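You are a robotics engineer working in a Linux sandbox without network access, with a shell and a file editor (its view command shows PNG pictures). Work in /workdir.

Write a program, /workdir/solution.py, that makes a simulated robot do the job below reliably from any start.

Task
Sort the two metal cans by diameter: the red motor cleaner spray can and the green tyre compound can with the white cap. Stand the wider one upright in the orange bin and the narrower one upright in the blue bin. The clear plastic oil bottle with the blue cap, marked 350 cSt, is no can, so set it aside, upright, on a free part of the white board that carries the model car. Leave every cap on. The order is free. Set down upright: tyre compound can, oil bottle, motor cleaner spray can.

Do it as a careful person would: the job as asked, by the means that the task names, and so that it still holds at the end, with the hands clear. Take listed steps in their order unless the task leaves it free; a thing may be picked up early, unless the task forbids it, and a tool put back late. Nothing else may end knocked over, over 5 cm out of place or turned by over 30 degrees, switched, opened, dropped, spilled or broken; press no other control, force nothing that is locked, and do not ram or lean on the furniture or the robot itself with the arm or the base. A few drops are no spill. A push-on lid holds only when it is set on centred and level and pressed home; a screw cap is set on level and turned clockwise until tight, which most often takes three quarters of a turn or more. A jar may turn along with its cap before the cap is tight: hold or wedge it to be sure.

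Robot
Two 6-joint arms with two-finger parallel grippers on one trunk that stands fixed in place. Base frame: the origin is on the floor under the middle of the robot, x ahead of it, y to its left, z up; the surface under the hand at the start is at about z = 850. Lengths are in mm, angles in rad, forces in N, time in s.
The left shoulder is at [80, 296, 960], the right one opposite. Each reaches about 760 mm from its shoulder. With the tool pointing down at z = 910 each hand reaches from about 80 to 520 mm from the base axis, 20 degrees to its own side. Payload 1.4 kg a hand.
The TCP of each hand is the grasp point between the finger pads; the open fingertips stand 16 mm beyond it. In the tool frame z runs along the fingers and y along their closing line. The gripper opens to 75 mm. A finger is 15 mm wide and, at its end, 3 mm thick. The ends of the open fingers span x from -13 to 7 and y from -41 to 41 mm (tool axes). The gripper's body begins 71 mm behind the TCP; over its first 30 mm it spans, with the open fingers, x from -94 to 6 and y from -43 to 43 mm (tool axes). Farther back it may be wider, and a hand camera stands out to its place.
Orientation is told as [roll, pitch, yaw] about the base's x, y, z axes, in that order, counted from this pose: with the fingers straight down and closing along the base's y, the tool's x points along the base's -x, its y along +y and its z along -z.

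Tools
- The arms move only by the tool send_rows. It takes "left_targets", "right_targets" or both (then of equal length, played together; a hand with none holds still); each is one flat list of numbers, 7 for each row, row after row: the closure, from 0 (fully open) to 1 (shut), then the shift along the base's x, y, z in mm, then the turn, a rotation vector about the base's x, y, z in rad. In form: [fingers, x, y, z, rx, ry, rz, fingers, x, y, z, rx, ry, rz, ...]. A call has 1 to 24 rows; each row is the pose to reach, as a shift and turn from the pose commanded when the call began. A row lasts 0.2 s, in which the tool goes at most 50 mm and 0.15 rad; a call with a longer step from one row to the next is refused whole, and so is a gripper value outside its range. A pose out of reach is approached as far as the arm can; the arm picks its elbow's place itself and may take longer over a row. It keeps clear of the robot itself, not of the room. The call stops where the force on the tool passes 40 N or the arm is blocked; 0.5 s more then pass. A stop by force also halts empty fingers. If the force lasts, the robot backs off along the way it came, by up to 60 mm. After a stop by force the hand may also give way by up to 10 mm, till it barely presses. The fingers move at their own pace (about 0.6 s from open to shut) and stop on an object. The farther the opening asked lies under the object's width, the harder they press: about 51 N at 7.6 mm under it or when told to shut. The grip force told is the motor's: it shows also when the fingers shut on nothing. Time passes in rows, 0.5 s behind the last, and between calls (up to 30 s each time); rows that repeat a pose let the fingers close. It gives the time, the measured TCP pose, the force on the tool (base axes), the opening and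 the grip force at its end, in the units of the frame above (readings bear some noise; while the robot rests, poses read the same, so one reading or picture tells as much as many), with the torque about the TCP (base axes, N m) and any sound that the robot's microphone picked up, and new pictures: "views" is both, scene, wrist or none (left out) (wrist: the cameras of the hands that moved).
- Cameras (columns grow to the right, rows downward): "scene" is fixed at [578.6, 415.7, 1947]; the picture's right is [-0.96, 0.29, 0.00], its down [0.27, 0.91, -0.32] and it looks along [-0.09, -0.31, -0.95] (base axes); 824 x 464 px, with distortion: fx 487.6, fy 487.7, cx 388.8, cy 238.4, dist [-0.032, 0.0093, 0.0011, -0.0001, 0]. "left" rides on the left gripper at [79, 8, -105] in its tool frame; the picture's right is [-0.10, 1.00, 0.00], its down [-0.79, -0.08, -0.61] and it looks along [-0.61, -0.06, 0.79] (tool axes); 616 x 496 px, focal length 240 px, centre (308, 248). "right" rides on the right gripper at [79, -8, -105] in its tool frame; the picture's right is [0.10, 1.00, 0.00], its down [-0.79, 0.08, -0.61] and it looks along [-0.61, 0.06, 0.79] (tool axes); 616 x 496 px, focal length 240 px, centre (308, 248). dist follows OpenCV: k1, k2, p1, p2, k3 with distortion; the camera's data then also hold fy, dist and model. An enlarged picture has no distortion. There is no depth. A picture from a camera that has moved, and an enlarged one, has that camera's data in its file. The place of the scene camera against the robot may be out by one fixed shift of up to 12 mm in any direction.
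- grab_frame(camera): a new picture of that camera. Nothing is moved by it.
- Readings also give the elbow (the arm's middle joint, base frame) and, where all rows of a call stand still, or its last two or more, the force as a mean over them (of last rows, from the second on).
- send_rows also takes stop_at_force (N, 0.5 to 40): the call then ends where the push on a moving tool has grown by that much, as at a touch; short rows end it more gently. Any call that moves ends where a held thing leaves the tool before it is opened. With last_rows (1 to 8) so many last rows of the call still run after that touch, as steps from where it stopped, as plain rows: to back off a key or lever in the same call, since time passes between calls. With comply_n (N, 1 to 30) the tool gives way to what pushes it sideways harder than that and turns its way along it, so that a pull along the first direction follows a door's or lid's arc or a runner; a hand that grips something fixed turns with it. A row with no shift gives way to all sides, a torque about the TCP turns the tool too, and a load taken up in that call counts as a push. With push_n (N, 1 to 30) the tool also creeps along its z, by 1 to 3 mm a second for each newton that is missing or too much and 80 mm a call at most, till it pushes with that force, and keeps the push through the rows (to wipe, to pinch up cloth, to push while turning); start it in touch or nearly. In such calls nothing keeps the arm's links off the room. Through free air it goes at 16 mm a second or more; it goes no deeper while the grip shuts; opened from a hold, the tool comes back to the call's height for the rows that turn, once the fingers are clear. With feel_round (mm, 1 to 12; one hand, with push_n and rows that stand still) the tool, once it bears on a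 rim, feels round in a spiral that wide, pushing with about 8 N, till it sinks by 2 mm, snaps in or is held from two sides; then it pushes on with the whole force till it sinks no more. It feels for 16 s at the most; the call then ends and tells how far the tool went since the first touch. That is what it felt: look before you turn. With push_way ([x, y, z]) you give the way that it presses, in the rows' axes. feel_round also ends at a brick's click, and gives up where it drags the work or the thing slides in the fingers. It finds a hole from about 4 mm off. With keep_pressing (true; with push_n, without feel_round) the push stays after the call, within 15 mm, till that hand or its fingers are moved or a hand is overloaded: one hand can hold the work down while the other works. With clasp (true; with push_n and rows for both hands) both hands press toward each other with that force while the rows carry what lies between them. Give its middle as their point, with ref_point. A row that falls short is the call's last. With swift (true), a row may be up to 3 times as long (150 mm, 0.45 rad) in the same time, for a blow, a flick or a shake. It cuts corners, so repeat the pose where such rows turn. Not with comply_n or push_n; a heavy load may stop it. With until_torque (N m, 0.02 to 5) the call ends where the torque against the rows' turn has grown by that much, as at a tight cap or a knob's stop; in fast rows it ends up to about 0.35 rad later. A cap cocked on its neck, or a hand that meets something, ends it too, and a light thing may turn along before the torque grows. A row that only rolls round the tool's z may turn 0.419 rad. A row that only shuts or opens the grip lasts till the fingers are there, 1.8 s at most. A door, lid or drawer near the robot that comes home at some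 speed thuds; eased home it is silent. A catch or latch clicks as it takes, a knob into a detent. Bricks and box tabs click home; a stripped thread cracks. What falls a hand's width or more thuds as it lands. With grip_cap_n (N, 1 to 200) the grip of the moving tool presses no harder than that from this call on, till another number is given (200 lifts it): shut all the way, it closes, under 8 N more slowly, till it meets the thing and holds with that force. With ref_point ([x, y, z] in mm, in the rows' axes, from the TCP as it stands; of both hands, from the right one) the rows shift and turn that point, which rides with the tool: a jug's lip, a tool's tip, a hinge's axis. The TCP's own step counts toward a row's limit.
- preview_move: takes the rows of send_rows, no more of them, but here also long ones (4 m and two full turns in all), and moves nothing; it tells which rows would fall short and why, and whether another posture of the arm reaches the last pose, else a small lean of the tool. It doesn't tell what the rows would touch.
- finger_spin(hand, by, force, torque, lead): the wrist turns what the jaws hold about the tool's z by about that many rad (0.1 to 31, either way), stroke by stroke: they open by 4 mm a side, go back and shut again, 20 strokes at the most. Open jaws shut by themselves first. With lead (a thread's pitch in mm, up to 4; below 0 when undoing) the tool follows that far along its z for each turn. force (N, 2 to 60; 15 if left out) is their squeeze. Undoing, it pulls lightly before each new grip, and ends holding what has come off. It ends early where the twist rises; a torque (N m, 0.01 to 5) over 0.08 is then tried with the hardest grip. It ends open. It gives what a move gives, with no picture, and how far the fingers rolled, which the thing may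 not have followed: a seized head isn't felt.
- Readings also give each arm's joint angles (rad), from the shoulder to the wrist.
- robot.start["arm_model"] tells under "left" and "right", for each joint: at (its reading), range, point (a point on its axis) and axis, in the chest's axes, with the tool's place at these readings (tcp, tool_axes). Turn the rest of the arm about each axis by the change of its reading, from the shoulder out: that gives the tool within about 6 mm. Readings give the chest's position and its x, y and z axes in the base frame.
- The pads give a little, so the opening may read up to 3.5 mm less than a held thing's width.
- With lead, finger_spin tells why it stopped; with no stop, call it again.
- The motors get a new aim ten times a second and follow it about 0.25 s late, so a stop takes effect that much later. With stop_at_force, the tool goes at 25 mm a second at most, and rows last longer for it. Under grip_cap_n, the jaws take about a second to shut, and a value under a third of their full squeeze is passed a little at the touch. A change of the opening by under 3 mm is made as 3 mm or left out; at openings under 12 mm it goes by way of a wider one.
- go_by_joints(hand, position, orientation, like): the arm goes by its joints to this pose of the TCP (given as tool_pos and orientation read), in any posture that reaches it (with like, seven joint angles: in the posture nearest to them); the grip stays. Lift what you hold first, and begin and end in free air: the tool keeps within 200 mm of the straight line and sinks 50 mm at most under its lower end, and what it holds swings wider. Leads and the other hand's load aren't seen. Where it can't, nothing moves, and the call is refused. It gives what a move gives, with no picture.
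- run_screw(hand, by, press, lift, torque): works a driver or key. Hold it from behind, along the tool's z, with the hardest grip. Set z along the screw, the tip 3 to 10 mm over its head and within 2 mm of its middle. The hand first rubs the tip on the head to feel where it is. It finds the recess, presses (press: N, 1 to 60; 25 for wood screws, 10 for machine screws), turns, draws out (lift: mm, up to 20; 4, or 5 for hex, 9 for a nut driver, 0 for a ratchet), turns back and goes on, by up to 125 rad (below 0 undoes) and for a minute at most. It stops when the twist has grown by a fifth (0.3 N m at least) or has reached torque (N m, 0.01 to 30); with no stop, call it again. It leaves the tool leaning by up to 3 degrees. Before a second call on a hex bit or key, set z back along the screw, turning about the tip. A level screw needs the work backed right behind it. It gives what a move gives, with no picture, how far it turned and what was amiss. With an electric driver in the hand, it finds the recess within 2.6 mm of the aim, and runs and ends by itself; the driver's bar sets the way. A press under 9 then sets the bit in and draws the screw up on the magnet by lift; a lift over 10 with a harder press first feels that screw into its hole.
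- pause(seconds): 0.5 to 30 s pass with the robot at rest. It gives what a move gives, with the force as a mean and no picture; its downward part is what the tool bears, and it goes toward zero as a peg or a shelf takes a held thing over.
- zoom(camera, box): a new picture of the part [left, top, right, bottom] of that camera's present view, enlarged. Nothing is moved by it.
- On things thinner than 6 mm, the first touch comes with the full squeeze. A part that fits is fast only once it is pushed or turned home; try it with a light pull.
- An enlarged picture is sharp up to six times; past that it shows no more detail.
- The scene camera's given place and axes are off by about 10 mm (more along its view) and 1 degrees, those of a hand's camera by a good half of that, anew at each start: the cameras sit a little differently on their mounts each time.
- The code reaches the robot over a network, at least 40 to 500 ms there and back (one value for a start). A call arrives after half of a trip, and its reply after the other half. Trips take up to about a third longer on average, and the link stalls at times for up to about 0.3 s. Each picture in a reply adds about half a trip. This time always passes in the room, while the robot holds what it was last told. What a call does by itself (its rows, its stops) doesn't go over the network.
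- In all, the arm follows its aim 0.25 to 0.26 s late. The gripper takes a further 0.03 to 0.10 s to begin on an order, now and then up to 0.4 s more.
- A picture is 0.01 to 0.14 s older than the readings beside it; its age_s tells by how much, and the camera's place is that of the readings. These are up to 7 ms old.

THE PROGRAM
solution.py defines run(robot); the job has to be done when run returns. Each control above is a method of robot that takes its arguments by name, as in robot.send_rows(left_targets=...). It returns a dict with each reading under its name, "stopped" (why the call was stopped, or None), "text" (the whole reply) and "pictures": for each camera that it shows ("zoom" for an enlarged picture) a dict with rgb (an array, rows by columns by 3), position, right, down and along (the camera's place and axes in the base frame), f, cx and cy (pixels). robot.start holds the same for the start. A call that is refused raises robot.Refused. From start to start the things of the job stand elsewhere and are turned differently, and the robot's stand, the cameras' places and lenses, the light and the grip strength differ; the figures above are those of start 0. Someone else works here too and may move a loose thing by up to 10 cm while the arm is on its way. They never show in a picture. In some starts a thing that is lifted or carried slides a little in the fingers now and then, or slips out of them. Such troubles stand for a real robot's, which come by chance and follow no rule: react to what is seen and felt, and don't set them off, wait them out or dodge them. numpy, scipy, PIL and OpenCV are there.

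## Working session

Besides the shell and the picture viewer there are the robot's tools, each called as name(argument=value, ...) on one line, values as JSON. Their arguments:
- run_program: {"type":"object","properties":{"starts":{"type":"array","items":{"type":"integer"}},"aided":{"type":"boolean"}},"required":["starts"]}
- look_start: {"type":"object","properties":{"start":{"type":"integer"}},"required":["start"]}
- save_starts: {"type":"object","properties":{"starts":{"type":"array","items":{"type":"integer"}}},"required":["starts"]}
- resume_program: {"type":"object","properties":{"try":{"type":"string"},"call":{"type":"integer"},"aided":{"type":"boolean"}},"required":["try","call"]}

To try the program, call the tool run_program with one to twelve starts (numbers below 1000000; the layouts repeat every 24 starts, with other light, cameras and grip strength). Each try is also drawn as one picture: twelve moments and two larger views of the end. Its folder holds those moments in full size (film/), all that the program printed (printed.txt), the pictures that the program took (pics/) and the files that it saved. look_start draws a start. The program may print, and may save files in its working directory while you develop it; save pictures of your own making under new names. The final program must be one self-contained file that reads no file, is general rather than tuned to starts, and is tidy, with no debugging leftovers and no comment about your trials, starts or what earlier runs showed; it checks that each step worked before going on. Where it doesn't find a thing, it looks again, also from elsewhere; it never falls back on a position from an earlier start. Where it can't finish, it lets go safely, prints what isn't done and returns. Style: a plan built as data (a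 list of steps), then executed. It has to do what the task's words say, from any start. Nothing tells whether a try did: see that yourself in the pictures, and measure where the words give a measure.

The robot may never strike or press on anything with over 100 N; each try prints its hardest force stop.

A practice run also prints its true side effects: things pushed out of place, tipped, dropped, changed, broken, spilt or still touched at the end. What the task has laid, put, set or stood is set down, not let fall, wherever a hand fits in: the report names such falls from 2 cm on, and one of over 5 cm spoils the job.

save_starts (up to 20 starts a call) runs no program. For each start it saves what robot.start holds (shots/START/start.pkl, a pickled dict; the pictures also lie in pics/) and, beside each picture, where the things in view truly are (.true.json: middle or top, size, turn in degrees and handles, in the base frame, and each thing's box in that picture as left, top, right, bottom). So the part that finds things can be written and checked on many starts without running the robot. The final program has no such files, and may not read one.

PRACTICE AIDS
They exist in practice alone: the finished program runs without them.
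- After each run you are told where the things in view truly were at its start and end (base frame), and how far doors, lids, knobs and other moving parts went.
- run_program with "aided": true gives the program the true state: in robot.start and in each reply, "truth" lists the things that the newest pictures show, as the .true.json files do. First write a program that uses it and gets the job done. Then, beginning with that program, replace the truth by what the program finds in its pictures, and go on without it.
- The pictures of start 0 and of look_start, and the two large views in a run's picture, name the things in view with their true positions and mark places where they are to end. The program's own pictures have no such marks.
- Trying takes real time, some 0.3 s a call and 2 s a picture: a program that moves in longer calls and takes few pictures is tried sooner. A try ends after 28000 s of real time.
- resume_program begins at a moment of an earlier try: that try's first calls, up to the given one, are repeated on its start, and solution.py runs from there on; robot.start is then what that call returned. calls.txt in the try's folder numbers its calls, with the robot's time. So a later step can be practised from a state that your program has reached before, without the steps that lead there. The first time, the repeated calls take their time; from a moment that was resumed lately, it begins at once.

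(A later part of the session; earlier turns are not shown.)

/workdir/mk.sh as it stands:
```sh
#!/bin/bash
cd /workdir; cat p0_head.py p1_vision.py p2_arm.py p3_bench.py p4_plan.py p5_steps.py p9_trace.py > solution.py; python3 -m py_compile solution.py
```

```bash
cd /workdir && cat p4_plan.py p5_steps.py p9_trace.py
```

```text
# ---------------------------------------------------------------- choosing how to do each job

STAND_OFF = 100.0
CARRY_HEIGHT = TABLE + 88
LOWEST_FLOOR = TABLE + 5
TURNS = about_z(np.arange(32) * np.pi / 16)
LYING = turn([0, np.pi / 2, 0])


@dataclass
class Move:
    """How a container is taken to its goal, or to a stop on the way if goal is None."""

    side: str
    grasp: Pose
    target: Pose
    goal: Thing
    floor: float
    cost: float


def backed(pose, distance):
    return pose.shifted(-distance * pose.axis)


def jaw_opening(item):
    return min(OPEN, 2 * item.shape.radius + 26)


def release_opening(item):
    return min(OPEN, 2 * item.shape.radius + 14)


def cheapest(options, extra_cost):
    """The (cost, option) that is lowest once extra_cost(option), which is never negative, is added."""
    best = (BLOCKED, None)
    for cost, option in sorted(options, key=lambda pair: pair[0]):
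        if cost >= best[0]:
            break
        best = min(best, (cost + extra_cost(option), option), key=lambda pair: pair[0])
    return best


def hover(side, target, held, back=0.0, aside=0.0):
    """The tool's pose with its load at carrying height over a target, or back and aside from there."""
    tool = target @ held.inverse()
    forward = unit(tool.axis * [1, 1, 0])
    shift = (CARRY_HEIGHT - target.pos[2]) * UP - back * forward + aside * np.cross(UP, forward)
    return within_reach(side, tool.shifted(shift))


def viewpoint(hand, move, room):
    """A pose near the target from which the hand's camera sees the goal past the load."""
    def extra_cost(pose):
        return room.cost(hand.side, [pose, above], hand.balls())

    above = hover(hand.side, move.target, hand.held)
    aside = 3 * max(hand.load.shape.radius - 10, 0) * (move.goal.shape is not BOARD)
    options = []
    for share in (1, -1, 0.6, -0.6, 0):
        pose = hover(hand.side, move.target, hand.held, back=45, aside=share * aside)
        options.append((12 * (1 - abs(share)) + 0.02 * np.linalg.norm(pose.pos - hand.pose.pos), pose))
    return cheapest(options, extra_cost)[1] or above


def grips(item):
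    """The ways to hold a container, as (cost, tool pose in the container's frame)."""
    if item.standing:
        return [(10 * abs(pitch - 0.7), Pose(item.grip_height * UP, aim(0, pitch))) for pitch in np.arange(0.4, 1.25, 0.1)]
    point = np.array([-5.0, 0.0, item.grip_height])
    return [(5 * abs(pitch - 1.2), Pose(point, aim(0, pitch) @ about_z(flip)))
            for pitch in np.arange(0.55, 2.5, 0.15) for flip in (0, np.pi)]


def destinations(side, bench, item, poses=None):
    """Where a container may be set down, as (cost, pose, goal).

    A free spot serves as a stop when it has first to be stood up, turned, or brought within the other arm's reach.
    """
    shape, goal, found = item.shape, item.goal, []
    if item.standing:
        others = [other.pillars((poses or {}).get(other)) for other in bench.items if other.pose and other is not item]
        others = np.vstack([np.zeros((0, 4))] + others)
        places = bench.board_spots if goal is bench.board else [goal.pose.pos + BIN_FLOOR * UP]
        for rank, place in enumerate(places):
            if (np.linalg.norm(others[:, :2] - place[:2], axis=1) > others[:, 2] + shape.radius + 2).all():
                found += [(0.5 * rank, Pose(place, rot), goal) for rot in TURNS]
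    for spot in bench.free_spots(item, shape.radius + 30):
        if item.standing:
            gain = np.linalg.norm(item.pose.pos - goal.pose.pos) - np.linalg.norm(spot - goal.pose.pos)
            found += [(200 - 0.1 * gain, Pose(spot, rot), None) for rot in TURNS if gain > 60]
            continue
        away = 0.05 * np.linalg.norm(spot - item.middle)
        found += [(away, Pose(spot, rot), None) for rot in TURNS]
        for rot in TURNS[::2] @ LYING:
            askew = angle_between(rot[:, 2], (arm_base(side) - spot) * [1, 1, 0])
            found.append((200 + away + 30 * askew, Pose(spot + shape.radius * UP - shape.height / 2 * rot[:, 2], rot), None))
    return found


def plan_target(side, item, held, places, room):
    """The best (cost, (target, goal)) among the places for a container that is held like this."""
    def extra_cost(option):
        tool = option[0] @ grip
        above = hover(side, option[0], held)
        cost = room.cost(side, [above, tool, backed(tool, 80)], hand_balls(release_opening(item)))
        if not item.standing and cost < BLOCKED:
            cost += room.cost(side, [above, tool.shifted(30 * UP)], loaded_balls(item.shape, held))
        return cost

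    grip, balls = held.inverse(), hand_balls(release_opening(item))
    if not places:
        return BLOCKED, None
    positions, rotations = (np.array([getattr(pose, part) for _, pose, _ in places]) for part in ("pos", "rot"))
    positions, rotations = positions + rotations @ grip.pos, rotations @ grip.rot
    bottoms = positions[:, 2:] + rotations[:, 2] @ balls[:, :3].T - balls[:, 3]
    too_low = (bottoms[:, balls[:, 4] == 0] < room.floor - 2).any(1) | (bottoms < TABLE).any(1)
    costs = strain(side, positions, rotations) + BLOCKED * too_low
    options = [(cost + more, (pose, goal)) for (cost, pose, goal), more in zip(places, costs) if more < BLOCKED]
    return cheapest(sorted(options, key=lambda pair: pair[0])[:60], extra_cost)


def plan_move(bench, item, poses=None, floor=SMALL_THINGS_TOP):
    """The best Move for a container, with the other things at these poses; None if there is none."""
    floor = floor if item.standing else LOWEST_FLOOR
    room = bench.room(item, poses, floor)
    places = {side: destinations(side, bench, item, poses) for side in SIDE}
    ways, targets = grips(item), {}

    def extra_cost(option):
        side, way, grasp = option
        held, raised = ways[way][1].inverse(), within_reach(side, grasp.shifted(50 * UP))
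        if targets.get((side, way), (0,))[0] >= BLOCKED:
            return BLOCKED
        cost = room.cost(side, [backed(grasp, STAND_OFF), grasp, raised], hand_balls(jaw_opening(item)))
        if cost >= BLOCKED:
            return BLOCKED
        if (side, way) not in targets:
            targets[side, way] = plan_target(side, item, held, places[side], room)
        more, found = targets[side, way]
        if found and not item.standing:
            balls = loaded_balls(item.shape, held)
            more += room.cost(side, [raised] + room.route(side, raised, hover(side, found[0], held), balls), balls)
        return cost + more

    options = []
    for way, (cost, grip) in enumerate(ways):
        rotations = item.pose.rot @ TURNS
        positions, rotations = item.pose.pos + rotations @ grip.pos, rotations @ grip.rot
        for side in SIDE:
            costs = cost + strain(side, positions, rotations) + BLOCKED * (rotations[:, 2, 2] > 0)
            options += [(costs[i], (side, way, Pose(positions[i], rotations[i]))) for i in np.flatnonzero(costs < BLOCKED)]
    cost, best = cheapest(options, extra_cost)
    if best is None:
        return plan_move(bench, item, poses, LOWEST_FLOOR) if floor > LOWEST_FLOOR else None
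    side, way, grasp = best
    return Move(side, grasp, *targets[side, way][1], floor, cost + 100 * (floor == LOWEST_FLOOR))


def choose_order(bench, items):
    """The containers that can be moved, in the order in which they are least in one another's way."""
    moves = {}

    def outcome(order):
        cost, poses = 0.0, {}
        for item in order:
            key = (item, frozenset(poses))
            if key not in moves:
                moves[key] = plan_move(bench, item, poses)
            if moves[key]:
                cost, poses = cost + moves[key].cost - BLOCKED, {**poses, item: moves[key].target}
        return cost, list(poses)

    return min(map(outcome, permutations(items)), key=lambda result: result[0])[1]


# ---------------------------------------------------------------- the steps

MOST_ATTEMPTS = 6
MOST_ROUNDS = 30


class Worker:
    """The robot at the bench. Each public method is a step, which raises a Setback if it did not work."""

    def __init__(self, robot):
        readings = dict(robot.start)
        self.hands = {side: Hand(robot, side, readings) for side in SIDE}
        self.bench = Bench(robot)
        self.hand, self.move, self.origin = None, None, None

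    def _travel(self, hand, goal):
        path = self.bench.room(without=hand.load).route(hand.side, hand.pose, goal, hand.balls())
        trace("route", [p.pos for p in path])
        hand.follow(path, step=22 if hand.load else 35)

    def _sight(self, thing, limit, view=None, least=GOOD_FIT):
        """Find a thing with the hand's camera within a limit of its place, and correct the hand's pose by it."""
        hand, shape = self.hand, thing.shape
        view = view or hand.view()
        focus = self.move.target.pos if hand.load else thing.middle
        behind_others = self.bench.hidden_for(hand.load or thing, view)

        def hidden(points):
            far = np.linalg.norm(points - focus, axis=-1) > 190
            return far | hand.hides(view.camera.pos, points) | behind_others(points)

        boxy, window = isinstance(shape, Box), 1.5 * limit
        lean = 0.04 if boxy or thing.standing else 0.1
        slack = [8, 8, 8, lean, lean, lean if boxy or not thing.standing else 0.015]
        points = thing.pose.pos + grid([-window, -window, -16], [window, window, 16], 4)
        found = [fit(view, shape, guess, slack, hidden, prior=thing.pose, pivot=hand.pose.apply(WRIST))
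                 for guess in search(view, shape, points, thing.pose.rot, 4 if boxy else 3, 2, hidden)]
        seen, score = max(found, key=lambda result: result[1])
        offset = np.linalg.norm((seen.apply(thing.pose.inverse().apply(focus)) - focus)[:2])
        trace("sight", thing, seen, score, view, hand, offset)
        if score < least or offset > limit:
            return False
        hand.trust(seen, thing.pose)
        return True

    def _line_up(self, height):
        """Hold the load just over its target; tells whether the goal is still seen there."""
        hand, goal = self.hand, self.move.goal
        above = self.move.target.shifted(height * UP)
        for _ in range(3):
            hand.move(above @ hand.held.inverse(), step=15, tolerance=6)
            view = hand.check_load()
            if goal and not self._sight(goal, 12, view, WEAK_FIT):
                return False
            trace("miss", height, hand.load_pose.pos - above.pos)
            if np.linalg.norm((hand.load_pose.pos - above.pos)[:2]) < 5:
                break
        return True

    def _lower(self, target, goal=None):
        """Let the load down until it bears on something; gives how far above the target that is."""
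        hand = self.hand
        height = hand.load_pose.pos[2] - target.pos[2]
        for _ in range(8):
            rows = 11 if height > 45 else 3 + int(max(height, 3) / 3)
            change = hand.change_to(target.shifted(height * UP) @ hand.held.inverse()) * (height > 12)
            sunk = hand.sink(rows, change)
            view = hand.check_load()
            if goal and height - sunk > 12:
                self._sight(goal, 8, view, WEAK_FIT)
            height = hand.load_pose.pos[2] - target.pos[2]
            trace("touch", rows, sunk, hand.load_pose.pos - target.pos)
            if sunk < 2.5 or (height < 6 and sunk < 3 * rows - 4):
                break
        return height

    def _let_go(self, target):
        hand, item = self.hand, self.hand.load
        item.pose = Pose(np.r_[hand.load_pose.pos[:2], target.pos[2]], target.rot)
        hand.load = None
        hand.set_gap(release_opening(item))

    def unfold(self):
        """Raise the hands straight out from among the things and turn them forward."""
        for side, hand in self.hands.items():
            start = hand.pose
            hand.move(start.shifted([-6, 0, 100]), tolerance=25)
            hand.move(within_reach(side, Pose(np.r_[start.pos[:2] - [15, 0], 1090], aim(bearing(side, start.pos), 0.7))))

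    def retire(self):
        """Take the hands to the sides, out of the scene camera's view."""
        for hand in self.hands.values():
            if np.linalg.norm(hand.pose.pos - hand.rest.pos) > 30:
                self._travel(hand, hand.rest)

    def calibrate(self):
        for hand in self.hands.values():
            if hand.mount is None:
                hand.calibrate()

    def survey(self):
        """Find everything; look again for what is missing, then with each hand's camera."""
        bench = self.bench
        bench.survey()
        if bench.missing():
            bench.survey()
        for side, self.hand in self.hands.items():
            if not bench.missing():
                break
            self._travel(self.hand, Pose(np.array([250.0, 230.0 * SIDE[side], 1060.0]), aim(0, 0.4)))
            any(self._sight(thing, 35) for thing in bench.items + bench.bins if thing.pose)
            view = self.hand.view()
            for thing in bench.missing():
                bench.find(thing, view)
            self.retire()
        bench.map_surroundings()
        bench.assign_goals()

    def approach(self, item):
        """Choose the hand and the grip, and go to where its camera has the container in view."""
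        item.attempts += 1
        self.move = plan_move(self.bench, item) if item.pose and item.goal.pose else None
        if self.move is None:
            raise Setback(f"there is no clear way to take the {item.name}")
        trace("move", self.move)
        self.hand = hand = self.hands[self.move.side]
        hand.closure = 1 - jaw_opening(item) / OPEN
        self._travel(hand, backed(self.move.grasp, STAND_OFF + 30))
        if not self._sight(item, 28 if item.attempts == 1 else 40):
            raise Setback(f"the {item.name} is not where it was")

    def grasp(self, item):
        """Close in by stages, looking at each, and grip."""
        hand, grasp = self.hand, self.move.grasp
        for distance in (85, 50, 25, 0):
            target = backed(grasp, distance)
            for _ in range(3):
                hand.move(target, step=15, tolerance=6 + distance / 15)
                if not self._sight(item, 10):
                    raise Setback(f"the {item.name} is not where it was")
                miss = target.inverse().apply(hand.pose.pos)
                trace("miss", distance, miss)
                if abs(miss[1]) < 2 + distance / 20 and np.linalg.norm(miss) < 4.5 + distance / 8:
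                    break
        hand.set_gap(0)
        if abs(hand.gap + 1.5 - 2 * item.shape.radius) > 6:
            raise Setback(f"the fingers closed to {hand.gap:.0f} mm, not on the {item.name}")
        hand.load, hand.held, self.origin = item, hand.pose.inverse() @ item.pose, item.pose
        item.set_down = False

    def lift(self, item):
        hand = self.hand
        level = tipping(item.pose.axis, UP) if item.standing else np.eye(3)
        hand.move(Pose(item.pose.pos + 25 * UP, level @ item.pose.rot) @ hand.held.inverse(), step=12)
        hand.move(within_reach(hand.side, hand.pose.shifted((CARRY_HEIGHT - hand.load_pose.pos[2]) * UP)), step=20)
        hand.check_load()

    def carry(self, item):
        """Bring the load over its place, following the goal if that has been moved."""
        hand, bench, move = self.hand, self.bench, self.move
        for attempt in range(4):
            room = bench.room(without=item, floor=move.floor)
            _, found = plan_target(hand.side, item, hand.held, destinations(hand.side, bench, item), room)
            if found is None:
                raise Setback(f"there is no clear way to set the {item.name} down")
            move.target, move.goal = found
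            if move.goal is None:
                self._travel(hand, hover(hand.side, move.target, hand.held))
                self._line_up(45)
                return
            self._travel(hand, viewpoint(hand, move, room))
            if self._sight(move.goal, 40 if attempt or item.attempts > 1 else 25, hand.check_load()):
                if self._line_up(25 if move.goal is bench.board else 62) or attempt >= 2:
                    return
                hand.move(hover(hand.side, move.target, hand.held), step=15)
                continue
            bench.take_overview()
            bench.find(move.goal)
            if move.goal.pose is None:
                break
            if move.goal is bench.board:
                bench.map_board()
        raise Setback(f"the {item.goal.name} is not where it was")

    def set_down(self, item):
        move = self.move
        if self._lower(move.target, move.goal) > (18 if move.goal else 30):
            raise Setback(f"the {item.name} met something above its place")
        self._let_go(move.target)
        item.set_down = move.goal is not None

    def withdraw(self):
        """Draw the open fingers straight back from what they held."""
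        hand = self.hand
        if hand and np.linalg.norm(hand.pose.pos - hand.rest.pos) > 30:
            start = hand.pose
            hand.move(backed(start, 35), step=10, tolerance=20)
            hand.move(within_reach(hand.side, backed(start, STAND_OFF)), step=20, tolerance=20)
        self.hand = None

    def confirm(self, item):
        if self.move.goal and not self.bench.in_place(item):
            raise Setback(f"the {item.name} does not stand in its place")

    def put_back(self):
        """Set a load down where it came from or, should that have failed, where it is; open the hand."""
        hand = self.hand
        if hand and hand.load:
            target, self.origin = self.origin, None
            if target:
                self._travel(hand, hover(hand.side, target, hand.held))
            else:
                target = Pose(np.r_[hand.load_pose.pos[:2], self.bench.support(hand.load_pose.pos)], hand.load_pose.rot)
            self._lower(target)
            self._let_go(target)
        elif hand and hand.closure == 1:
            hand.set_gap(min(hand.gap + 25, OPEN))


# ---------------------------------------------------------------- the plan

OPENING = [("unfold",), ("retire",), ("calibrate",), ("survey",)]
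RECOVERY = [("put_back",), ("withdraw",), ("retire",), ("calibrate",), ("survey",)]


def steps_for(item):
    return [("approach", item), ("grasp", item), ("lift", item), ("carry", item), ("set_down", item),
            ("withdraw",), ("retire",), ("survey",), ("confirm", item)]


def build_plan(bench):
    """The steps that remain: first for the containers that stand, then for any that has fallen over."""
    waiting = [item for item in bench.items if item.pose and item.goal.pose and item.attempts < MOST_ATTEMPTS
               and not (item.set_down and bench.in_place(item))]
    order = choose_order(bench, [item for item in waiting if item.standing])
    order += [item for item in waiting if not item.standing]
    return [step for item in order for step in steps_for(item)]


def run(robot):
    worker = Worker(robot)
    plan = OPENING
    for _ in range(MOST_ROUNDS):
        try:
            for action, *arguments in plan:
                trace("step", action, *[item.name for item in arguments])
                getattr(worker, action)(*arguments)
            plan = build_plan(worker.bench)
        except (Setback, robot.Refused) as setback:
            print(f"Setback: {setback}.")
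            trace("SETBACK", setback)
            plan = RECOVERY
        if not plan:
            break
    for item in worker.bench.items:
        if worker.bench.in_place(item):
            print(f"Done: the {item.name} ({item.diameter:.0f} mm across) stands in its place, the {item.goal.name}.")
        else:
            print(f"NOT done: the {item.name} does not stand in its place.")




_log = open("trace.txt", "w", buffering=1)
_n = [0]
_true = {}
np.set_printoptions(precision=2, suppress=True, linewidth=200)


def _draw(view, shape, pose, name):
    im = cv2.resize(view.data["rgb"][..., ::-1], None, fx=1.5, fy=1.5)
    P, _, _, seen = (x[0] for x in placed_edges(view, shape, pose.pos[None], pose.rot[None]))
    for q in (view.project(P[seen]) + 0.5) * 1.5:
        cv2.circle(im, (int(q[0]), int(q[1])), 1, (0, 255, 0), -1)
    _n[0] += 1
    cv2.imwrite(f"fit{_n[0]:03d}_{name}.jpg", im)
    return _n[0]


def trace(kind, *a):
    r1 = lambda x: np.round(x, 1)
    if kind == "send":
        h, r = a
        extra = [l for l in r["text"].split("\n") if "sound" in l.lower() or "heard" in l.lower()]
        a = (h.side[0], r["time"], r1(h.pose.pos), "F", r[h.side + "_force"], "gap", h.gap, r[h.side + "_gripper_force"], r["stopped"] or "", *extra)
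    elif kind == "sight":
        t, seen, sc, view, h, off = a
        n = _draw(view, t.shape, seen, "sight")
        e = h.read().inverse() @ t.pose @ seen.inverse() @ h.pose
        a = (n, t.name[:10], "off", round(float(off)), r1(seen.pos - t.pose.pos), r1(np.degrees(turn_between(t.pose.rot, seen.rot))), "score", round(float(sc), 2), "err", r1(e.pos), r1(np.degrees(turn_between(np.eye(3), e.rot))))
    elif kind == "load":
        t, seen, sc, view, h = a
        n = _draw(view, t.shape, seen, "load")
        e = h.pose @ h.held
        a = (n, t.name[:10], "slid", r1(seen.pos - e.pos), r1(np.degrees(turn_between(e.rot, seen.rot))), "score", round(float(sc), 2))
    elif kind == "move":
        m = a[0]
        a = (m.side, "pitch", round(float(angle_between(m.grasp.axis, -UP)), 2), "grasp", r1(m.grasp.pos), "swing", round(float(np.arctan2(m.grasp.axis[1], m.grasp.axis[0]) - bearing(m.side, m.grasp.pos)), 2), "target", r1(m.target.pos), "cost", round(float(m.cost), 1), m.goal and m.goal.name, m.floor)
    elif kind == "route":
        a = [np.round(p) for p in a[0]]
    elif kind == "truth":
        ch = []
        for t in a[0].get("truth") or []:
            if t["name"] in ("parts bin", "motor cleaner can", "tyre compound can", "damper oil bottle", "measuring cup", "set-up board"):
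                c = np.array(t["centre"], float); k = t["name"]
                if k == "parts bin":
                    near = [q for q in _true if q.startswith("bin") and np.linalg.norm(_true[q] - c) < 125]
                    k = near[0] if near else "bin%d" % c[1]
                if k not in _true or np.linalg.norm(_true[k] - c) > 8:
                    ch.append((k[:9], c.round().tolist(), t.get("yaw"), t.get("tilt")))
                    _true[k] = c
        if not ch:
            return
        a = ch
    elif kind == "mount":
        a = (a[0], np.round(a[1], 2), r1(a[2][0]), r1(a[2][1]))
    elif kind == "spots":
        a = (np.round(a[0].reshape(-1, 3)[:4, :2]).tolist(),)
    print(kind, *[round(float(x), 2) if isinstance(x, (float, np.floating)) else x for x in a], file=_log)
```

```bash
cd /workdir && ./mk.sh && wc -l solution.py && ls runs
```

```text
1359 solution.py
003_start0
004_start0
005_start0
006_start1
006_start14
006_start16
006_start20
006_start3
006_start7
007_start0
007_start2
008_start0
009_start0
010_start1
010_start2
010_start3
010_start4
010_start5
010_start6
010_start7
010_start8
```

run_program(starts=[1,5,3,7], aided=true)

```text
start 1: the program ran to its end; ended at 799 s after 802 calls; force stops 0; side effects: none; picture: runs/011_start1/film.png
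truly, at the start (base frame, mm): tyre compound can middle [527.0, -30.0, 897.0], turned -90.0 degrees; parts bin middle [376.0, -67.0, 875.0], turned 18.0 degrees; damper oil bottle middle [516.0, 64.0, 905.0], turned -11.0 degrees; set-up board middle [808.0, 150.0, 860.0], turned -90.0 degrees; motor cleaner can middle [499.0, 293.0, 939.0], turned 123.0 degrees; parts bin middle [441.0, 436.0, 875.0], turned 74.0 degrees; measuring cup middle [380.0, 170.0, 879.0], turned -90.0 degrees; spray button middle [499.0, 293.0, 1037.0], slid to -0.0 (shut 0.0, open 3.0); dusting brush middle [638.0, -344.0, 858.0], turned -20.0 degrees; spur gear middle [660.0, -204.0, 859.0], turned -90.0 degrees; parts tray middle [660.0, -180.0, 863.0], turned -90.0 degrees; tools drawer middle [481.0, -450.0, 652.0], slid to 0.0 (shut 0.0, open 380.0); dauber cap middle [526.0, -30.0, 907.0], turned -90.0 degrees; spur gear middle [660.0, -154.0, 859.0], turned -90.0 degrees; oil bottle cap middle [516.0, 64.0, 955.0], turned -11.0 degrees; rear axle middle [649.0, 142.0, 904.0], turned to 0.0 degrees (shut 0.0, open 360.0)
truly, at the end (base frame, mm): tyre compound can middle [381.0, -64.0, 899.0], turned -89.0 degrees; parts bin middle [377.0, -66.0, 875.0], turned 18.0 degrees; damper oil bottle middle [655.0, 251.0, 922.0], turned 2.0 degrees; set-up board middle [808.0, 150.0, 860.0], turned -90.0 degrees; motor cleaner can middle [438.0, 444.0, 943.0], turned 141.0 degrees; parts bin middle [432.0, 443.0, 875.0], turned 76.0 degrees; spray button middle [438.0, 444.0, 1041.0], slid to -0.0 (shut 0.0, open 3.0)
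truly, parts that move: spray button slides from 0 (shut) to 3 (open) mm: -0 at the start, -0 to -0 on the way, -0 at the end; tools drawer slides from 0 (shut) to 380 (open) mm: 0 at the start, 0 to 0 on the way, 0 at the end; rear axle turns from 0 (shut) to 360 (open) degrees: 0 at the start, 0 to 0 on the way, 0 at the end; wheel hub turns from 0 (shut) to 360 (open) degrees: 0 at the start, 0 to 0 on the way, 0 at the end; pinion gear turns from 0 (shut) to 360 (open) degrees: -0 at the start, -0 to -0 on the way, -0 at the end; lap timer reset key slides from 0 (shut) to 1 (open) mm: -0 at the start, -0 to -0 on the way, -0 at the end; lap timer start key slides from 0 (shut) to 1 (open) mm: -0 at the start, -0 to -0 on the way, -0 at the end; transmitter steering wheel turns from 0 (shut) to 35 (open) degrees: 0 at the start, 0 to 0 on the way, 0 at the end
Setback: the motor cleaner spray can does not stand in its place.
Setback: the motor cleaner spray can slipped out of the hand.
Setback: the motor cleaner spray can does not stand in its place.
Setback: the tyre compound can does not stand in its place.
Setback: the orange bin is not where it was.
Setback: the motor cleaner spray can does not stand in its place.
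Setback: the tyre compound can is not where it was.
Setback: the tyre compound can is not where it was.
Setback: the tyre compound can is not where it was.
Setback: the tyre compound can is not where it was.
Setback: the tyre compound can is not where it was.
NOT done: the motor cleaner spray can does not stand in its place.
NOT done: the tyre compound can does not stand in its place.
Done: the oil bottle (39 mm across) stands in its place, the white board.

start 5: the program ran to its end; ended at 229 s after 191 calls; force stops 0; side effects: none; picture: runs/011_start5/film.png
truly, at the start (base frame, mm): tyre compound can middle [527.0, -80.0, 897.0], turned -90.0 degrees; parts bin middle [331.0, -144.0, 875.0], turned 178.0 degrees; damper oil bottle middle [374.0, 35.0, 905.0], turned -119.0 degrees; set-up board middle [808.0, 100.0, 860.0], turned -90.0 degrees; motor cleaner can middle [517.0, 278.0, 939.0], turned -54.0 degrees; parts bin middle [374.0, 279.0, 875.0], turned 38.0 degrees; spray button middle [517.0, 278.0, 1037.0], slid to -0.0 (shut 0.0, open 3.0); dauber cap middle [526.0, -80.0, 907.0], turned -90.0 degrees; spur gear middle [660.0, -254.0, 859.0], turned -90.0 degrees; parts tray middle [660.0, -230.0, 863.0], turned -90.0 degrees; spur gear middle [660.0, -204.0, 859.0], turned -90.0 degrees; measuring cup middle [380.0, 120.0, 879.0], turned -90.0 degrees; battery pack middle [650.0, 520.0, 862.0], turned -83.0 degrees; oil bottle cap middle [374.0, 35.0, 955.0], turned -119.0 degrees; battery pack middle [718.0, 475.0, 862.0], turned -86.0 degrees; cleaning swab middle [715.0, 352.0, 855.0], turned -22.0 degrees
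truly, at the end (base frame, mm): tyre compound can middle [337.0, -144.0, 899.0], turned -102.0 degrees; parts bin middle [333.0, -143.0, 875.0], turned 178.0 degrees; damper oil bottle middle [644.0, 203.0, 922.0], turned -49.0 degrees; set-up board middle [808.0, 100.0, 860.0], turned -90.0 degrees; motor cleaner can middle [379.0, 280.0, 943.0], turned -53.0 degrees; parts bin middle [375.0, 279.0, 875.0], turned 37.0 degrees; spray button middle [379.0, 280.0, 1041.0], slid to -0.0 (shut 0.0, open 3.0)
truly, parts that move: spray button slides from 0 (shut) to 3 (open) mm: -0 at the start, -0 to -0 on the way, -0 at the end; rear axle turns from 0 (shut) to 360 (open) degrees: 0 at the start, 0 to 0 on the way, 0 at the end; wheel hub turns from 0 (shut) to 360 (open) degrees: 0 at the start, 0 to 0 on the way, 0 at the end; pinion gear turns from 0 (shut) to 360 (open) degrees: -0 at the start, -0 to -0 on the way, -0 at the end
Done: the motor cleaner spray can (67 mm across) stands in its place, the orange bin.
Done: the tyre compound can (54 mm across) stands in its place, the blue bin.
Done: the oil bottle (38 mm across) stands in its place, the white board.

start 3: the program ran to its end; ended at 223 s after 140 calls; force stops 0; side effects: none; picture: runs/011_start3/film.png
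truly, at the start (base frame, mm): tyre compound can middle [527.0, -380.0, 897.0], turned -89.0 degrees; parts bin middle [348.0, -495.0, 875.0], turned 113.0 degrees; damper oil bottle middle [367.0, -255.0, 905.0], turned -167.0 degrees; set-up board middle [808.0, -200.0, 860.0], turned -90.0 degrees; motor cleaner can middle [486.0, -125.0, 939.0], turned 168.0 degrees; parts bin middle [416.0, 99.0, 875.0], turned -34.0 degrees; battery pack middle [650.0, 220.0, 862.0], turned -83.0 degrees; lap timer reset key middle [658.0, 377.0, 866.0], slid to -0.0 (shut 0.0, open 1.0); lap timer start key middle [658.0, 403.0, 866.0], slid to -0.0 (shut 0.0, open 1.0); pocket lap timer middle [670.0, 390.0, 859.0], turned -90.0 degrees; battery pack middle [718.0, 175.0, 862.0], turned -86.0 degrees; dauber cap middle [526.0, -380.0, 907.0], turned -89.0 degrees; oil bottle cap middle [367.0, -255.0, 955.0], turned -167.0 degrees; kitchen scale tare button middle [704.0, 535.0, 869.0], slid to -0.0 (shut 0.0, open 2.0); tools drawer middle [481.0, -800.0, 652.0], slid to 0.0 (shut 0.0, open 380.0); battery pack middle [785.0, 170.0, 862.0], turned -93.0 degrees
truly, at the end (base frame, mm): tyre compound can middle [353.0, -499.0, 899.0], turned -122.0 degrees; parts bin middle [351.0, -497.0, 875.0], turned 113.0 degrees; damper oil bottle middle [652.0, -303.0, 922.0], turned 173.0 degrees; set-up board middle [808.0, -200.0, 860.0], turned -90.0 degrees; motor cleaner can middle [416.0, 95.0, 943.0], turned -170.0 degrees; parts bin middle [417.0, 100.0, 875.0], turned -35.0 degrees; dauber cap middle [353.0, -499.0, 909.0], turned -122.0 degrees
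truly, parts that move: lap timer reset key slides from 0 (shut) to 1 (open) mm: -0 at the start, -0 to -0 on the way, -0 at the end; lap timer start key slides from 0 (shut) to 1 (open) mm: -0 at the start, -0 to -0 on the way, -0 at the end; kitchen scale tare button slides from 0 (shut) to 2 (open) mm: -0 at the start, -0 to -0 on the way, -0 at the end; tools drawer slides from 0 (shut) to 380 (open) mm: 0 at the start, 0 to 0 on the way, 0 at the end; transmitter steering wheel turns from 0 (shut) to 35 (open) degrees: 0 at the start, 0 to 0 on the way, 0 at the end; spray button slides from 0 (shut) to 3 (open) mm: -0 at the start, -0 to -0 on the way, -0 at the end; rear axle turns from 0 (shut) to 360 (open) degrees: 0 at the start, 0 to 0 on the way, 0 at the end; wheel hub turns from 0 (shut) to 360 (open) degrees: 0 at the start, 0 to 0 on the way, 0 at the end
Done: the motor cleaner spray can (67 mm across) stands in its place, the orange bin.
Done: the tyre compound can (52 mm across) stands in its place, the blue bin.
Done: the oil bottle (40 mm across) stands in its place, the white board.

start 7: the program ran to its end; ended at 326 s after 327 calls; force stops 0; side effects: none; picture: runs/011_start7/film.png
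truly, at the start (base frame, mm): tyre compound can middle [527.0, -30.0, 897.0], turned -90.0 degrees; parts bin middle [403.0, 45.0, 875.0], turned 6.0 degrees; damper oil bottle middle [533.0, 66.0, 905.0], turned -8.0 degrees; set-up board middle [808.0, 150.0, 860.0], turned -90.0 degrees; motor cleaner can middle [519.0, 275.0, 941.0], turned -1.0 degrees; parts bin middle [481.0, 386.0, 877.0], turned -102.0 degrees; measuring cup middle [380.0, 170.0, 879.0], turned -90.0 degrees; spray button middle [515.0, 275.0, 1038.0], slid to -0.0 (shut 0.0, open 3.0); spur gear middle [660.0, -204.0, 859.0], turned -90.0 degrees; tools drawer middle [481.0, -450.0, 652.0], slid to 0.0 (shut 0.0, open 380.0); parts tray middle [660.0, -180.0, 863.0], turned -90.0 degrees; spur gear middle [660.0, -154.0, 859.0], turned -90.0 degrees; dauber cap middle [526.0, -30.0, 907.0], turned -90.0 degrees; oil bottle cap middle [531.0, 66.0, 956.0], turned -8.0 degrees; rear axle middle [649.0, 142.0, 904.0], turned to 0.0 degrees (shut 0.0, open 360.0); sponge middle [750.0, -450.0, 869.0]
truly, at the end (base frame, mm): tyre compound can middle [410.0, 44.0, 899.0], turned -68.0 degrees; parts bin middle [406.0, 43.0, 875.0], turned 6.0 degrees; damper oil bottle middle [643.0, 257.0, 922.0], turned -3.0 degrees; set-up board middle [808.0, 150.0, 860.0], turned -90.0 degrees; motor cleaner can middle [482.0, 389.0, 945.0], turned 12.0 degrees; parts bin middle [481.0, 386.0, 877.0], turned -102.0 degrees; spray button middle [480.0, 389.0, 1043.0], slid to -0.0 (shut 0.0, open 3.0)
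truly, parts that move: spray button slides from 0 (shut) to 3 (open) mm: -0 at the start, -0 to -0 on the way, -0 at the end; tools drawer slides from 0 (shut) to 380 (open) mm: 0 at the start, 0 to 0 on the way, 0 at the end; rear axle turns from 0 (shut) to 360 (open) degrees: 0 at the start, 0 to 0 on the way, 0 at the end; tyres drawer slides from 0 (shut) to 380 (open) mm: 0 at the start, 0 to 0 on the way, 0 at the end; wheel hub turns from 0 (shut) to 360 (open) degrees: 0 at the start, 0 to 0 on the way, 0 at the end; pinion gear turns from 0 (shut) to 360 (open) degrees: -0 at the start, -0 to -0 on the way, -0 at the end
Setback: the oil bottle slipped out of the hand.
Setback: the tyre compound can slipped out of the hand.
Done: the motor cleaner spray can (67 mm across) stands in its place, the orange bin.
Done: the tyre compound can (54 mm across) stands in its place, the blue bin.
Done: the oil bottle (38 mm across) stands in its place, the white board.
```

```bash
cd /workdir && grep -v '^send\|^spots\|^miss\|^mount\|^load\|^touch\|^route' runs/011_start1/trace.txt | cut -c1-170 | head -150
```

```text
step unfold
step retire
step calibrate
step survey
truth ('tyre comp', [527.0, -30.0, 897.0], -90.0, 4) ('bin-67', [376.0, -67.0, 875.0], 18.0, 0) ('damper oi', [516.0, 64.0, 905.0], -11.0, 0) ('set-up bo', [808.0, 150.0,
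plate 0.69 [ -8.14 -11.77  -3.63]
inspect white board [804.68 147.29 849.79] [-0. -0.  1.] 0.8
inspect motor cleaner spray can [492.83 291.11 849.98] [ 0. -0.  1.] 0.74
inspect tyre compound can [634.57 136.09 867.  ] [-0. -0.  1.] 0.2
inspect tyre compound can [525.59 -33.2  850.15] [-0.07  0.    1.  ] 0.51
inspect oil bottle [511.71  61.27 850.07] [-0.  0.  1.] 0.74
inspect orange bin [436.19 432.92 849.53] [-0.01  0.    1.  ] 0.61
inspect blue bin [371.38 -70.36 849.61] [ 0. -0.  1.] 0.63
cups [[381.0, 169.0]]
step approach motor cleaner spray can
move left pitch 0.7 grasp [493.  290.8 972. ] swing 0.02 target [436.2 432.9 852.5] cost 0.4 orange bin 898.0
truth ('measuring', [380.0, 170.0, 879.0], -90.0, 0)
sight 1 motor clea off 18 [24.9 -0.7 18.2] [-0.4 -4.   0.1] score 0.76 err [15.1 -0.6  1.6] [-0.4  4.   0.4]
step grasp motor cleaner spray can
sight 2 motor clea off 4 [-2.6  0.6  2.2] [ 0.1 -0.7  0. ] score 0.75 err [12.8 -0.8  6.2] [-0.3  4.6  0.3]
sight 3 motor clea off 2 [-0.2  1.5  1.2] [ 0.1 -0.5  0. ] score 0.74 err [12.3 -1.9  8. ] [-0.2  5.1  0.2]
sight 4 motor clea off 1 [ 0.2  0.4 -0.1] [-0.1  0.2  0. ] score 0.72 err [12.8 -2.5  7.5] [-0.2  4.9  0.3]
sight 5 motor clea off 0 [0.6 0.1 1.2] [ 0.1 -0.4 -0. ] score 0.73 err [13.4 -2.4  8.5] [-0.2  5.3  0.2]
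step lift motor cleaner spray can
truth ('motor cle', [501.0, 296.0, 1031.0], 123.0, 0)
step carry motor cleaner spray can
truth ('motor cle', [428.0, 354.0, 1027.0], 145.0, 2)
sight 8 orange bin off 1 [-0.4  1.  -6. ] [ 0.1 -0.1  0.6] score 0.59 err [ 9.3 -3.   4. ] [0.2 5.5 0.7]
truth ('motor cle', [438.0, 430.0, 998.0], 147.0, 1)
sight 10 orange bin off 6 [3.3 4.6 4.1] [ 0.5 -0.3 -0.4] score 0.27 err [14.5 -4.6  4.5] [0.2 5.9 0.1]
sight 12 orange bin off 2 [-1.7  0.3  1.2] [0.1 0.2 0.3] score 0.24 err [14.7 -4.9  6. ] [0.6 5.8 0.2]
step set_down motor cleaner spray can
truth ('motor cle', [446.0, 436.0, 962.0], 146.0, 0)
sight 14 orange bin off 1 [0.5 0.7 1.3] [-0.2  0.1 -0. ] score 0.27 err [16.3 -5.7  6.1] [0.5 5.7 0.3]
truth ('motor cle', [446.0, 436.0, 943.0], 146.0, 1)
step withdraw
step retire
step survey
inspect white board [804.37 147.28 849.58] [-0. -0.  1.] 0.8
inspect motor cleaner spray can [442.27 432.91 853.14] [-0.01 -0.    1.  ] 0.44
inspect tyre compound can [525.84 -32.82 852.16] [-0.06  0.    1.  ] 0.51
inspect oil bottle [511.16  60.62 850.09] [0.   0.01 1.  ] 0.77
inspect orange bin [429.81 436.56 849.42] [-0.01  0.    1.  ] 0.3
inspect orange bin [489.95 417.85 849.95] [0. 0. 1.] 0.2
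inspect orange bin [480.6  520.16 850.  ] [-0. -0.  1.] 0.16
inspect orange bin [507.37 393.45 850.  ] [-0. -0.  1.] 0.16
inspect blue bin [371.14 -70.33 849.2 ] [ 0. -0.  1.] 0.62
inspect white board [804.84 147.28 849.54] [-0. -0.  1.] 0.8
inspect motor cleaner spray can [441.93 432.97 850.33] [-0.01  0.01  1.  ] 0.44
inspect tyre compound can [525.88 -32.89 852.1 ] [-0.07  0.01  1.  ] 0.51
inspect oil bottle [511.94  61.71 850.22] [-0. -0.  1.] 0.72
inspect orange bin [490.98 418.97 849.88] [-0. -0.  1.] 0.23
inspect orange bin [507.51 301.54 849.99] [ 0. -0.  1.] 0.17
inspect orange bin [480.8 520.1 850. ] [-0. -0.  1.] 0.15
inspect blue bin [371.04 -70.43 848.8 ] [ 0.   -0.01  1.  ] 0.62
sight 16 motor clea off 17 [-12.8 -17.2 -14.2] [-1.8  2.  -0.2] score 0.61 err [10.1  4.1  7.4] [-1.2  3.7  0.9]
inspect orange bin [391.29 348.68 849.93] [-0. -0.  1.] 0.23
inspect orange bin [306.75 415.31 849.96] [-0.  0.  1.] 0.17
inspect orange bin [416.38 342.14 849.96] [-0. -0.  1.] 0.21
sight 17 motor clea off 0 [ 0. -0. -0.] [-0.  0. -0.] score 0.0 err [-0.  0. -0.] [-0. -0.  0.]
sight 18 tyre compo off 27 [-27.2 -14.3 -33.6] [-2.2  3.5  0.1] score 0.37 err [-15.9   5.9  -5.1] [-1.9 -3.5  0.9]
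inspect orange bin [426.41 349.   849.99] [ 0. -0.  1.] 0.26
inspect orange bin [460.71 462.65 849.98] [ 0. -0.  1.] 0.26
inspect orange bin [442.35 389.48 850.  ] [0. 0. 1.] 0.34
cups [[381.0, 169.0]]
step confirm motor cleaner spray can
SETBACK the motor cleaner spray can does not stand in its place
step put_back
step withdraw
step retire
step calibrate
step survey
inspect white board [804.37 147.24 849.37] [-0. -0.  1.] 0.8
inspect motor cleaner spray can [441.77 433.31 850.58] [-0.01  0.    1.  ] 0.44
inspect tyre compound can [525.88 -32.86 852.16] [-0.07  0.01  1.  ] 0.51
inspect oil bottle [511.47  61.74 850.17] [ 0. -0.  1.] 0.74
inspect orange bin [490.81 418.2  849.94] [0. 0. 1.] 0.24
inspect orange bin [480.65 520.2  850.  ] [-0. -0.  1.] 0.15
inspect orange bin [507.4  393.49 850.  ] [-0. -0.  1.] 0.15
inspect blue bin [370.91 -70.49 848.46] [ 0.   -0.01  1.  ] 0.62
inspect white board [804.74 147.25 849.36] [-0. -0.  1.] 0.8
inspect motor cleaner spray can [441.64 433.53 850.42] [-0.01 -0.    1.  ] 0.44
inspect tyre compound can [525.88 -32.83 852.17] [-0.07  0.01  1.  ] 0.51
inspect oil bottle [511.22  60.89 850.12] [0. 0. 1.] 0.81
inspect orange bin [490.68 418.53 849.92] [-0. -0.  1.] 0.24
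inspect orange bin [481.1  517.93 850.  ] [-0. -0.  1.] 0.11
inspect orange bin [507.13 543.72 850.  ] [0. 0. 1.] 0.18
inspect blue bin [370.79 -70.64 848.12] [ 0.01 -0.01  1.  ] 0.62
sight 19 motor clea off 0 [ 0.1 -0.7 -0.2] [-0.2 -0.1  0. ] score 0.58 err [10.2  4.2  7.7] [-1.4  3.7  1. ]
inspect orange bin [413.49 342.32 849.95] [-0. -0.  1.] 0.21
inspect orange bin [462.96 329.82 850.05] [-0.  0.  1.] 0.19
inspect orange bin [306.28 411.87 849.95] [-0.  0.  1.] 0.16
sight 20 motor clea off 0 [ 0. -0. -0.] [-0.  0. -0.] score 0.0 err [-15.9   5.9  -5.1] [-1.9 -3.5  0.9]
sight 21 tyre compo off 2 [ 2.1  1.3 -2. ] [ 0.1 -0.2  0. ] score 0.37 err [-15.6   4.8  -8.4] [-1.8 -3.3  0.9]
inspect orange bin [483.81 451.97 849.97] [-0. -0.  1.] 0.52
cups [[381.0, 169.0]]
step approach motor cleaner spray can
move left pitch 0.71 grasp [440.8 433.4 972.4] swing 0.05 target [483.8 452.  853. ] cost 0.5 orange bin 898.0
sight 22 motor clea off 13 [ 2.8 16.6  7.4] [ 2.2 -0.2  0.1] score 0.61 err [18.  -2.5  8.3] [ 0.   4.8 -0.3]
step grasp motor cleaner spray can
sight 23 motor clea off 3 [-2.2  3.1  0.7] [0.1 0.3 0.1] score 0.62 err [18.6 -5.3  8.9] [ 0.2  4.5 -0.4]
sight 24 motor clea off 2 [-0.3  1.6 -0. ] [-0.  -0.3  0.1] score 0.62 err [18.1 -7.3  9.1] [ 0.2  4.8 -0.3]
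sight 25 motor clea off 0 [-0.6  0.3 -0.4] [ 0.1  0.1 -0. ] score 0.58 err [17.7 -7.5  9. ] [ 0.2  4.7 -0.4]
sight 26 motor clea off 1 [0.4 0.1 0.4] [ 0.3 -0.1 -0. ] score 0.6 err [18.  -6.9  9.3] [ 0.4  4.9 -0.5]
step lift motor cleaner spray can
SETBACK the motor cleaner spray can slipped out of the hand
step put_back
step withdraw
step retire
step calibrate
step survey
truth ('motor cle', [453.0, 455.0, 943.0], 133.0, 0) ('bin436', [446.0, 446.0, 875.0], 74.0, 0)
inspect white board [804.37 147.27 849.24] [-0. -0.  1.] 0.8
inspect motor cleaner spray can [448.18 452.25 853.38] [-0.01 -0.    1.  ] 0.46
inspect motor cleaner spray can [681.09 162.63 867.01] [0.01 0.   1.  ] 0.17
inspect motor cleaner spray can [681.37 121.35 867.01] [ 0. -0.  1.] 0.21
inspect motor cleaner spray can [669.33 498.89 850.02] [ 0. -0.  1.] 0.24
inspect motor cleaner spray can [335.38 442.79 886.05] [ 1.    0.04 -0.  ] 0.08
inspect motor cleaner spray can [502.96 583.19 886.06] [-0.23 -0.97 -0.  ] 0.13
inspect motor cleaner spray can [456.94 416.93 885.92] [0.37 0.93 0.  ] 0.12
inspect motor cleaner spray can [459.39 431.74 869.57] [0.42 0.67 0.62] 0.14
inspect motor cleaner spray can [398.4  494.04 859.8 ] [ 0.29 -0.24  0.92] 0.44
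inspect tyre compound can [525.86 -32.87 852.13] [-0.07  0.01  1.  ] 0.51
inspect oil bottle [511.11  60.78 850.14] [0.   0.01 1.  ] 0.78
inspect orange bin [462.14 452.9  849.97] [-0. -0.  1.] 0.08
inspect orange bin [321.08 445.14 849.98] [-0. -0.  1.] 0.21
inspect orange bin [321.1  456.12 850.  ] [ 0. -0.  1.] 0.2
inspect orange bin [475.9  339.99 850.  ] [-0. -0.  1.] 0.12
inspect blue bin [370.68 -70.77 847.81] [ 0. -0.  1.] 0.62
inspect white board [804.69 147.25 849.24] [-0. -0.  1.] 0.8
inspect motor cleaner spray can [447.18 452.79 850.29] [-0. -0.  1.] 0.44
inspect tyre compound can [525.85 -32.8  852.13] [-0.06  0.    1.  ] 0.51
inspect oil bottle [511.43  61.55 850.19] [ 0. -0.  1.] 0.74
inspect orange bin [321.03 476.99 850.  ] [0. 0. 1.] 0.2
inspect orange bin [321.08 443.54 849.98] [-0. -0.  1.] 0.2
inspect orange bin [476.07 339.8  850.  ] [-0. -0.  1.] 0.14
inspect blue bin [370.52 -70.83 847.47] [ 0.01 -0.    1.  ] 0.62
sight 27 motor clea off 16 [-13.  -16.  -17.4] [-2.3  1.6  0.1] score 0.66 err [10.3  0.6  9.3] [-1.7  3.4  0.5]
inspect orange bin [426.64 348.04 849.97] [-0. -0.  1.] 0.21
inspect orange bin [307.   419.77 849.93] [-0.  0.  1.] 0.17
inspect orange bin [429.99 347.32 849.96] [-0. -0.  1.] 0.21
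sight 28 motor clea off 0 [-0. -0. -0.] [-0.  0. -0.] score 0.0 err [-15.6   4.8  -8.4] [-1.8 -3.3  0.9]
sight 29 tyre compo off 2 [1.8 1.6 0.7] [ 0.1 -0.3  0. ] score 0.32 err [-15.    3.8  -9.6] [-1.7 -3.1  0.9]
sight 30 oil bottle off 1 [-0.7 -0.9 -0.1] [ 0.   0.1 -0. ] score 0.76 err [-15.9   5.6  -8. ] [-1.8 -3.4  0.9]
inspect orange bin [492.33 472.79 850.01] [0. 0. 1.] 0.54
cups [[381.0, 169.0]]
step approach motor cleaner spray can
move left pitch 0.7 grasp [446.6 452.7 972.3] swing 0.02 target [492.3 472.8 853. ] cost 0.1 orange bin 898.0
sight 31 motor clea off 14 [ 4.6 17.5  7.4] [ 2.6 -0.6  0. ] score 0.61 err [17.4 -5.4  9.2] [-0.   4.9 -1. ]
step grasp motor cleaner spray can
```

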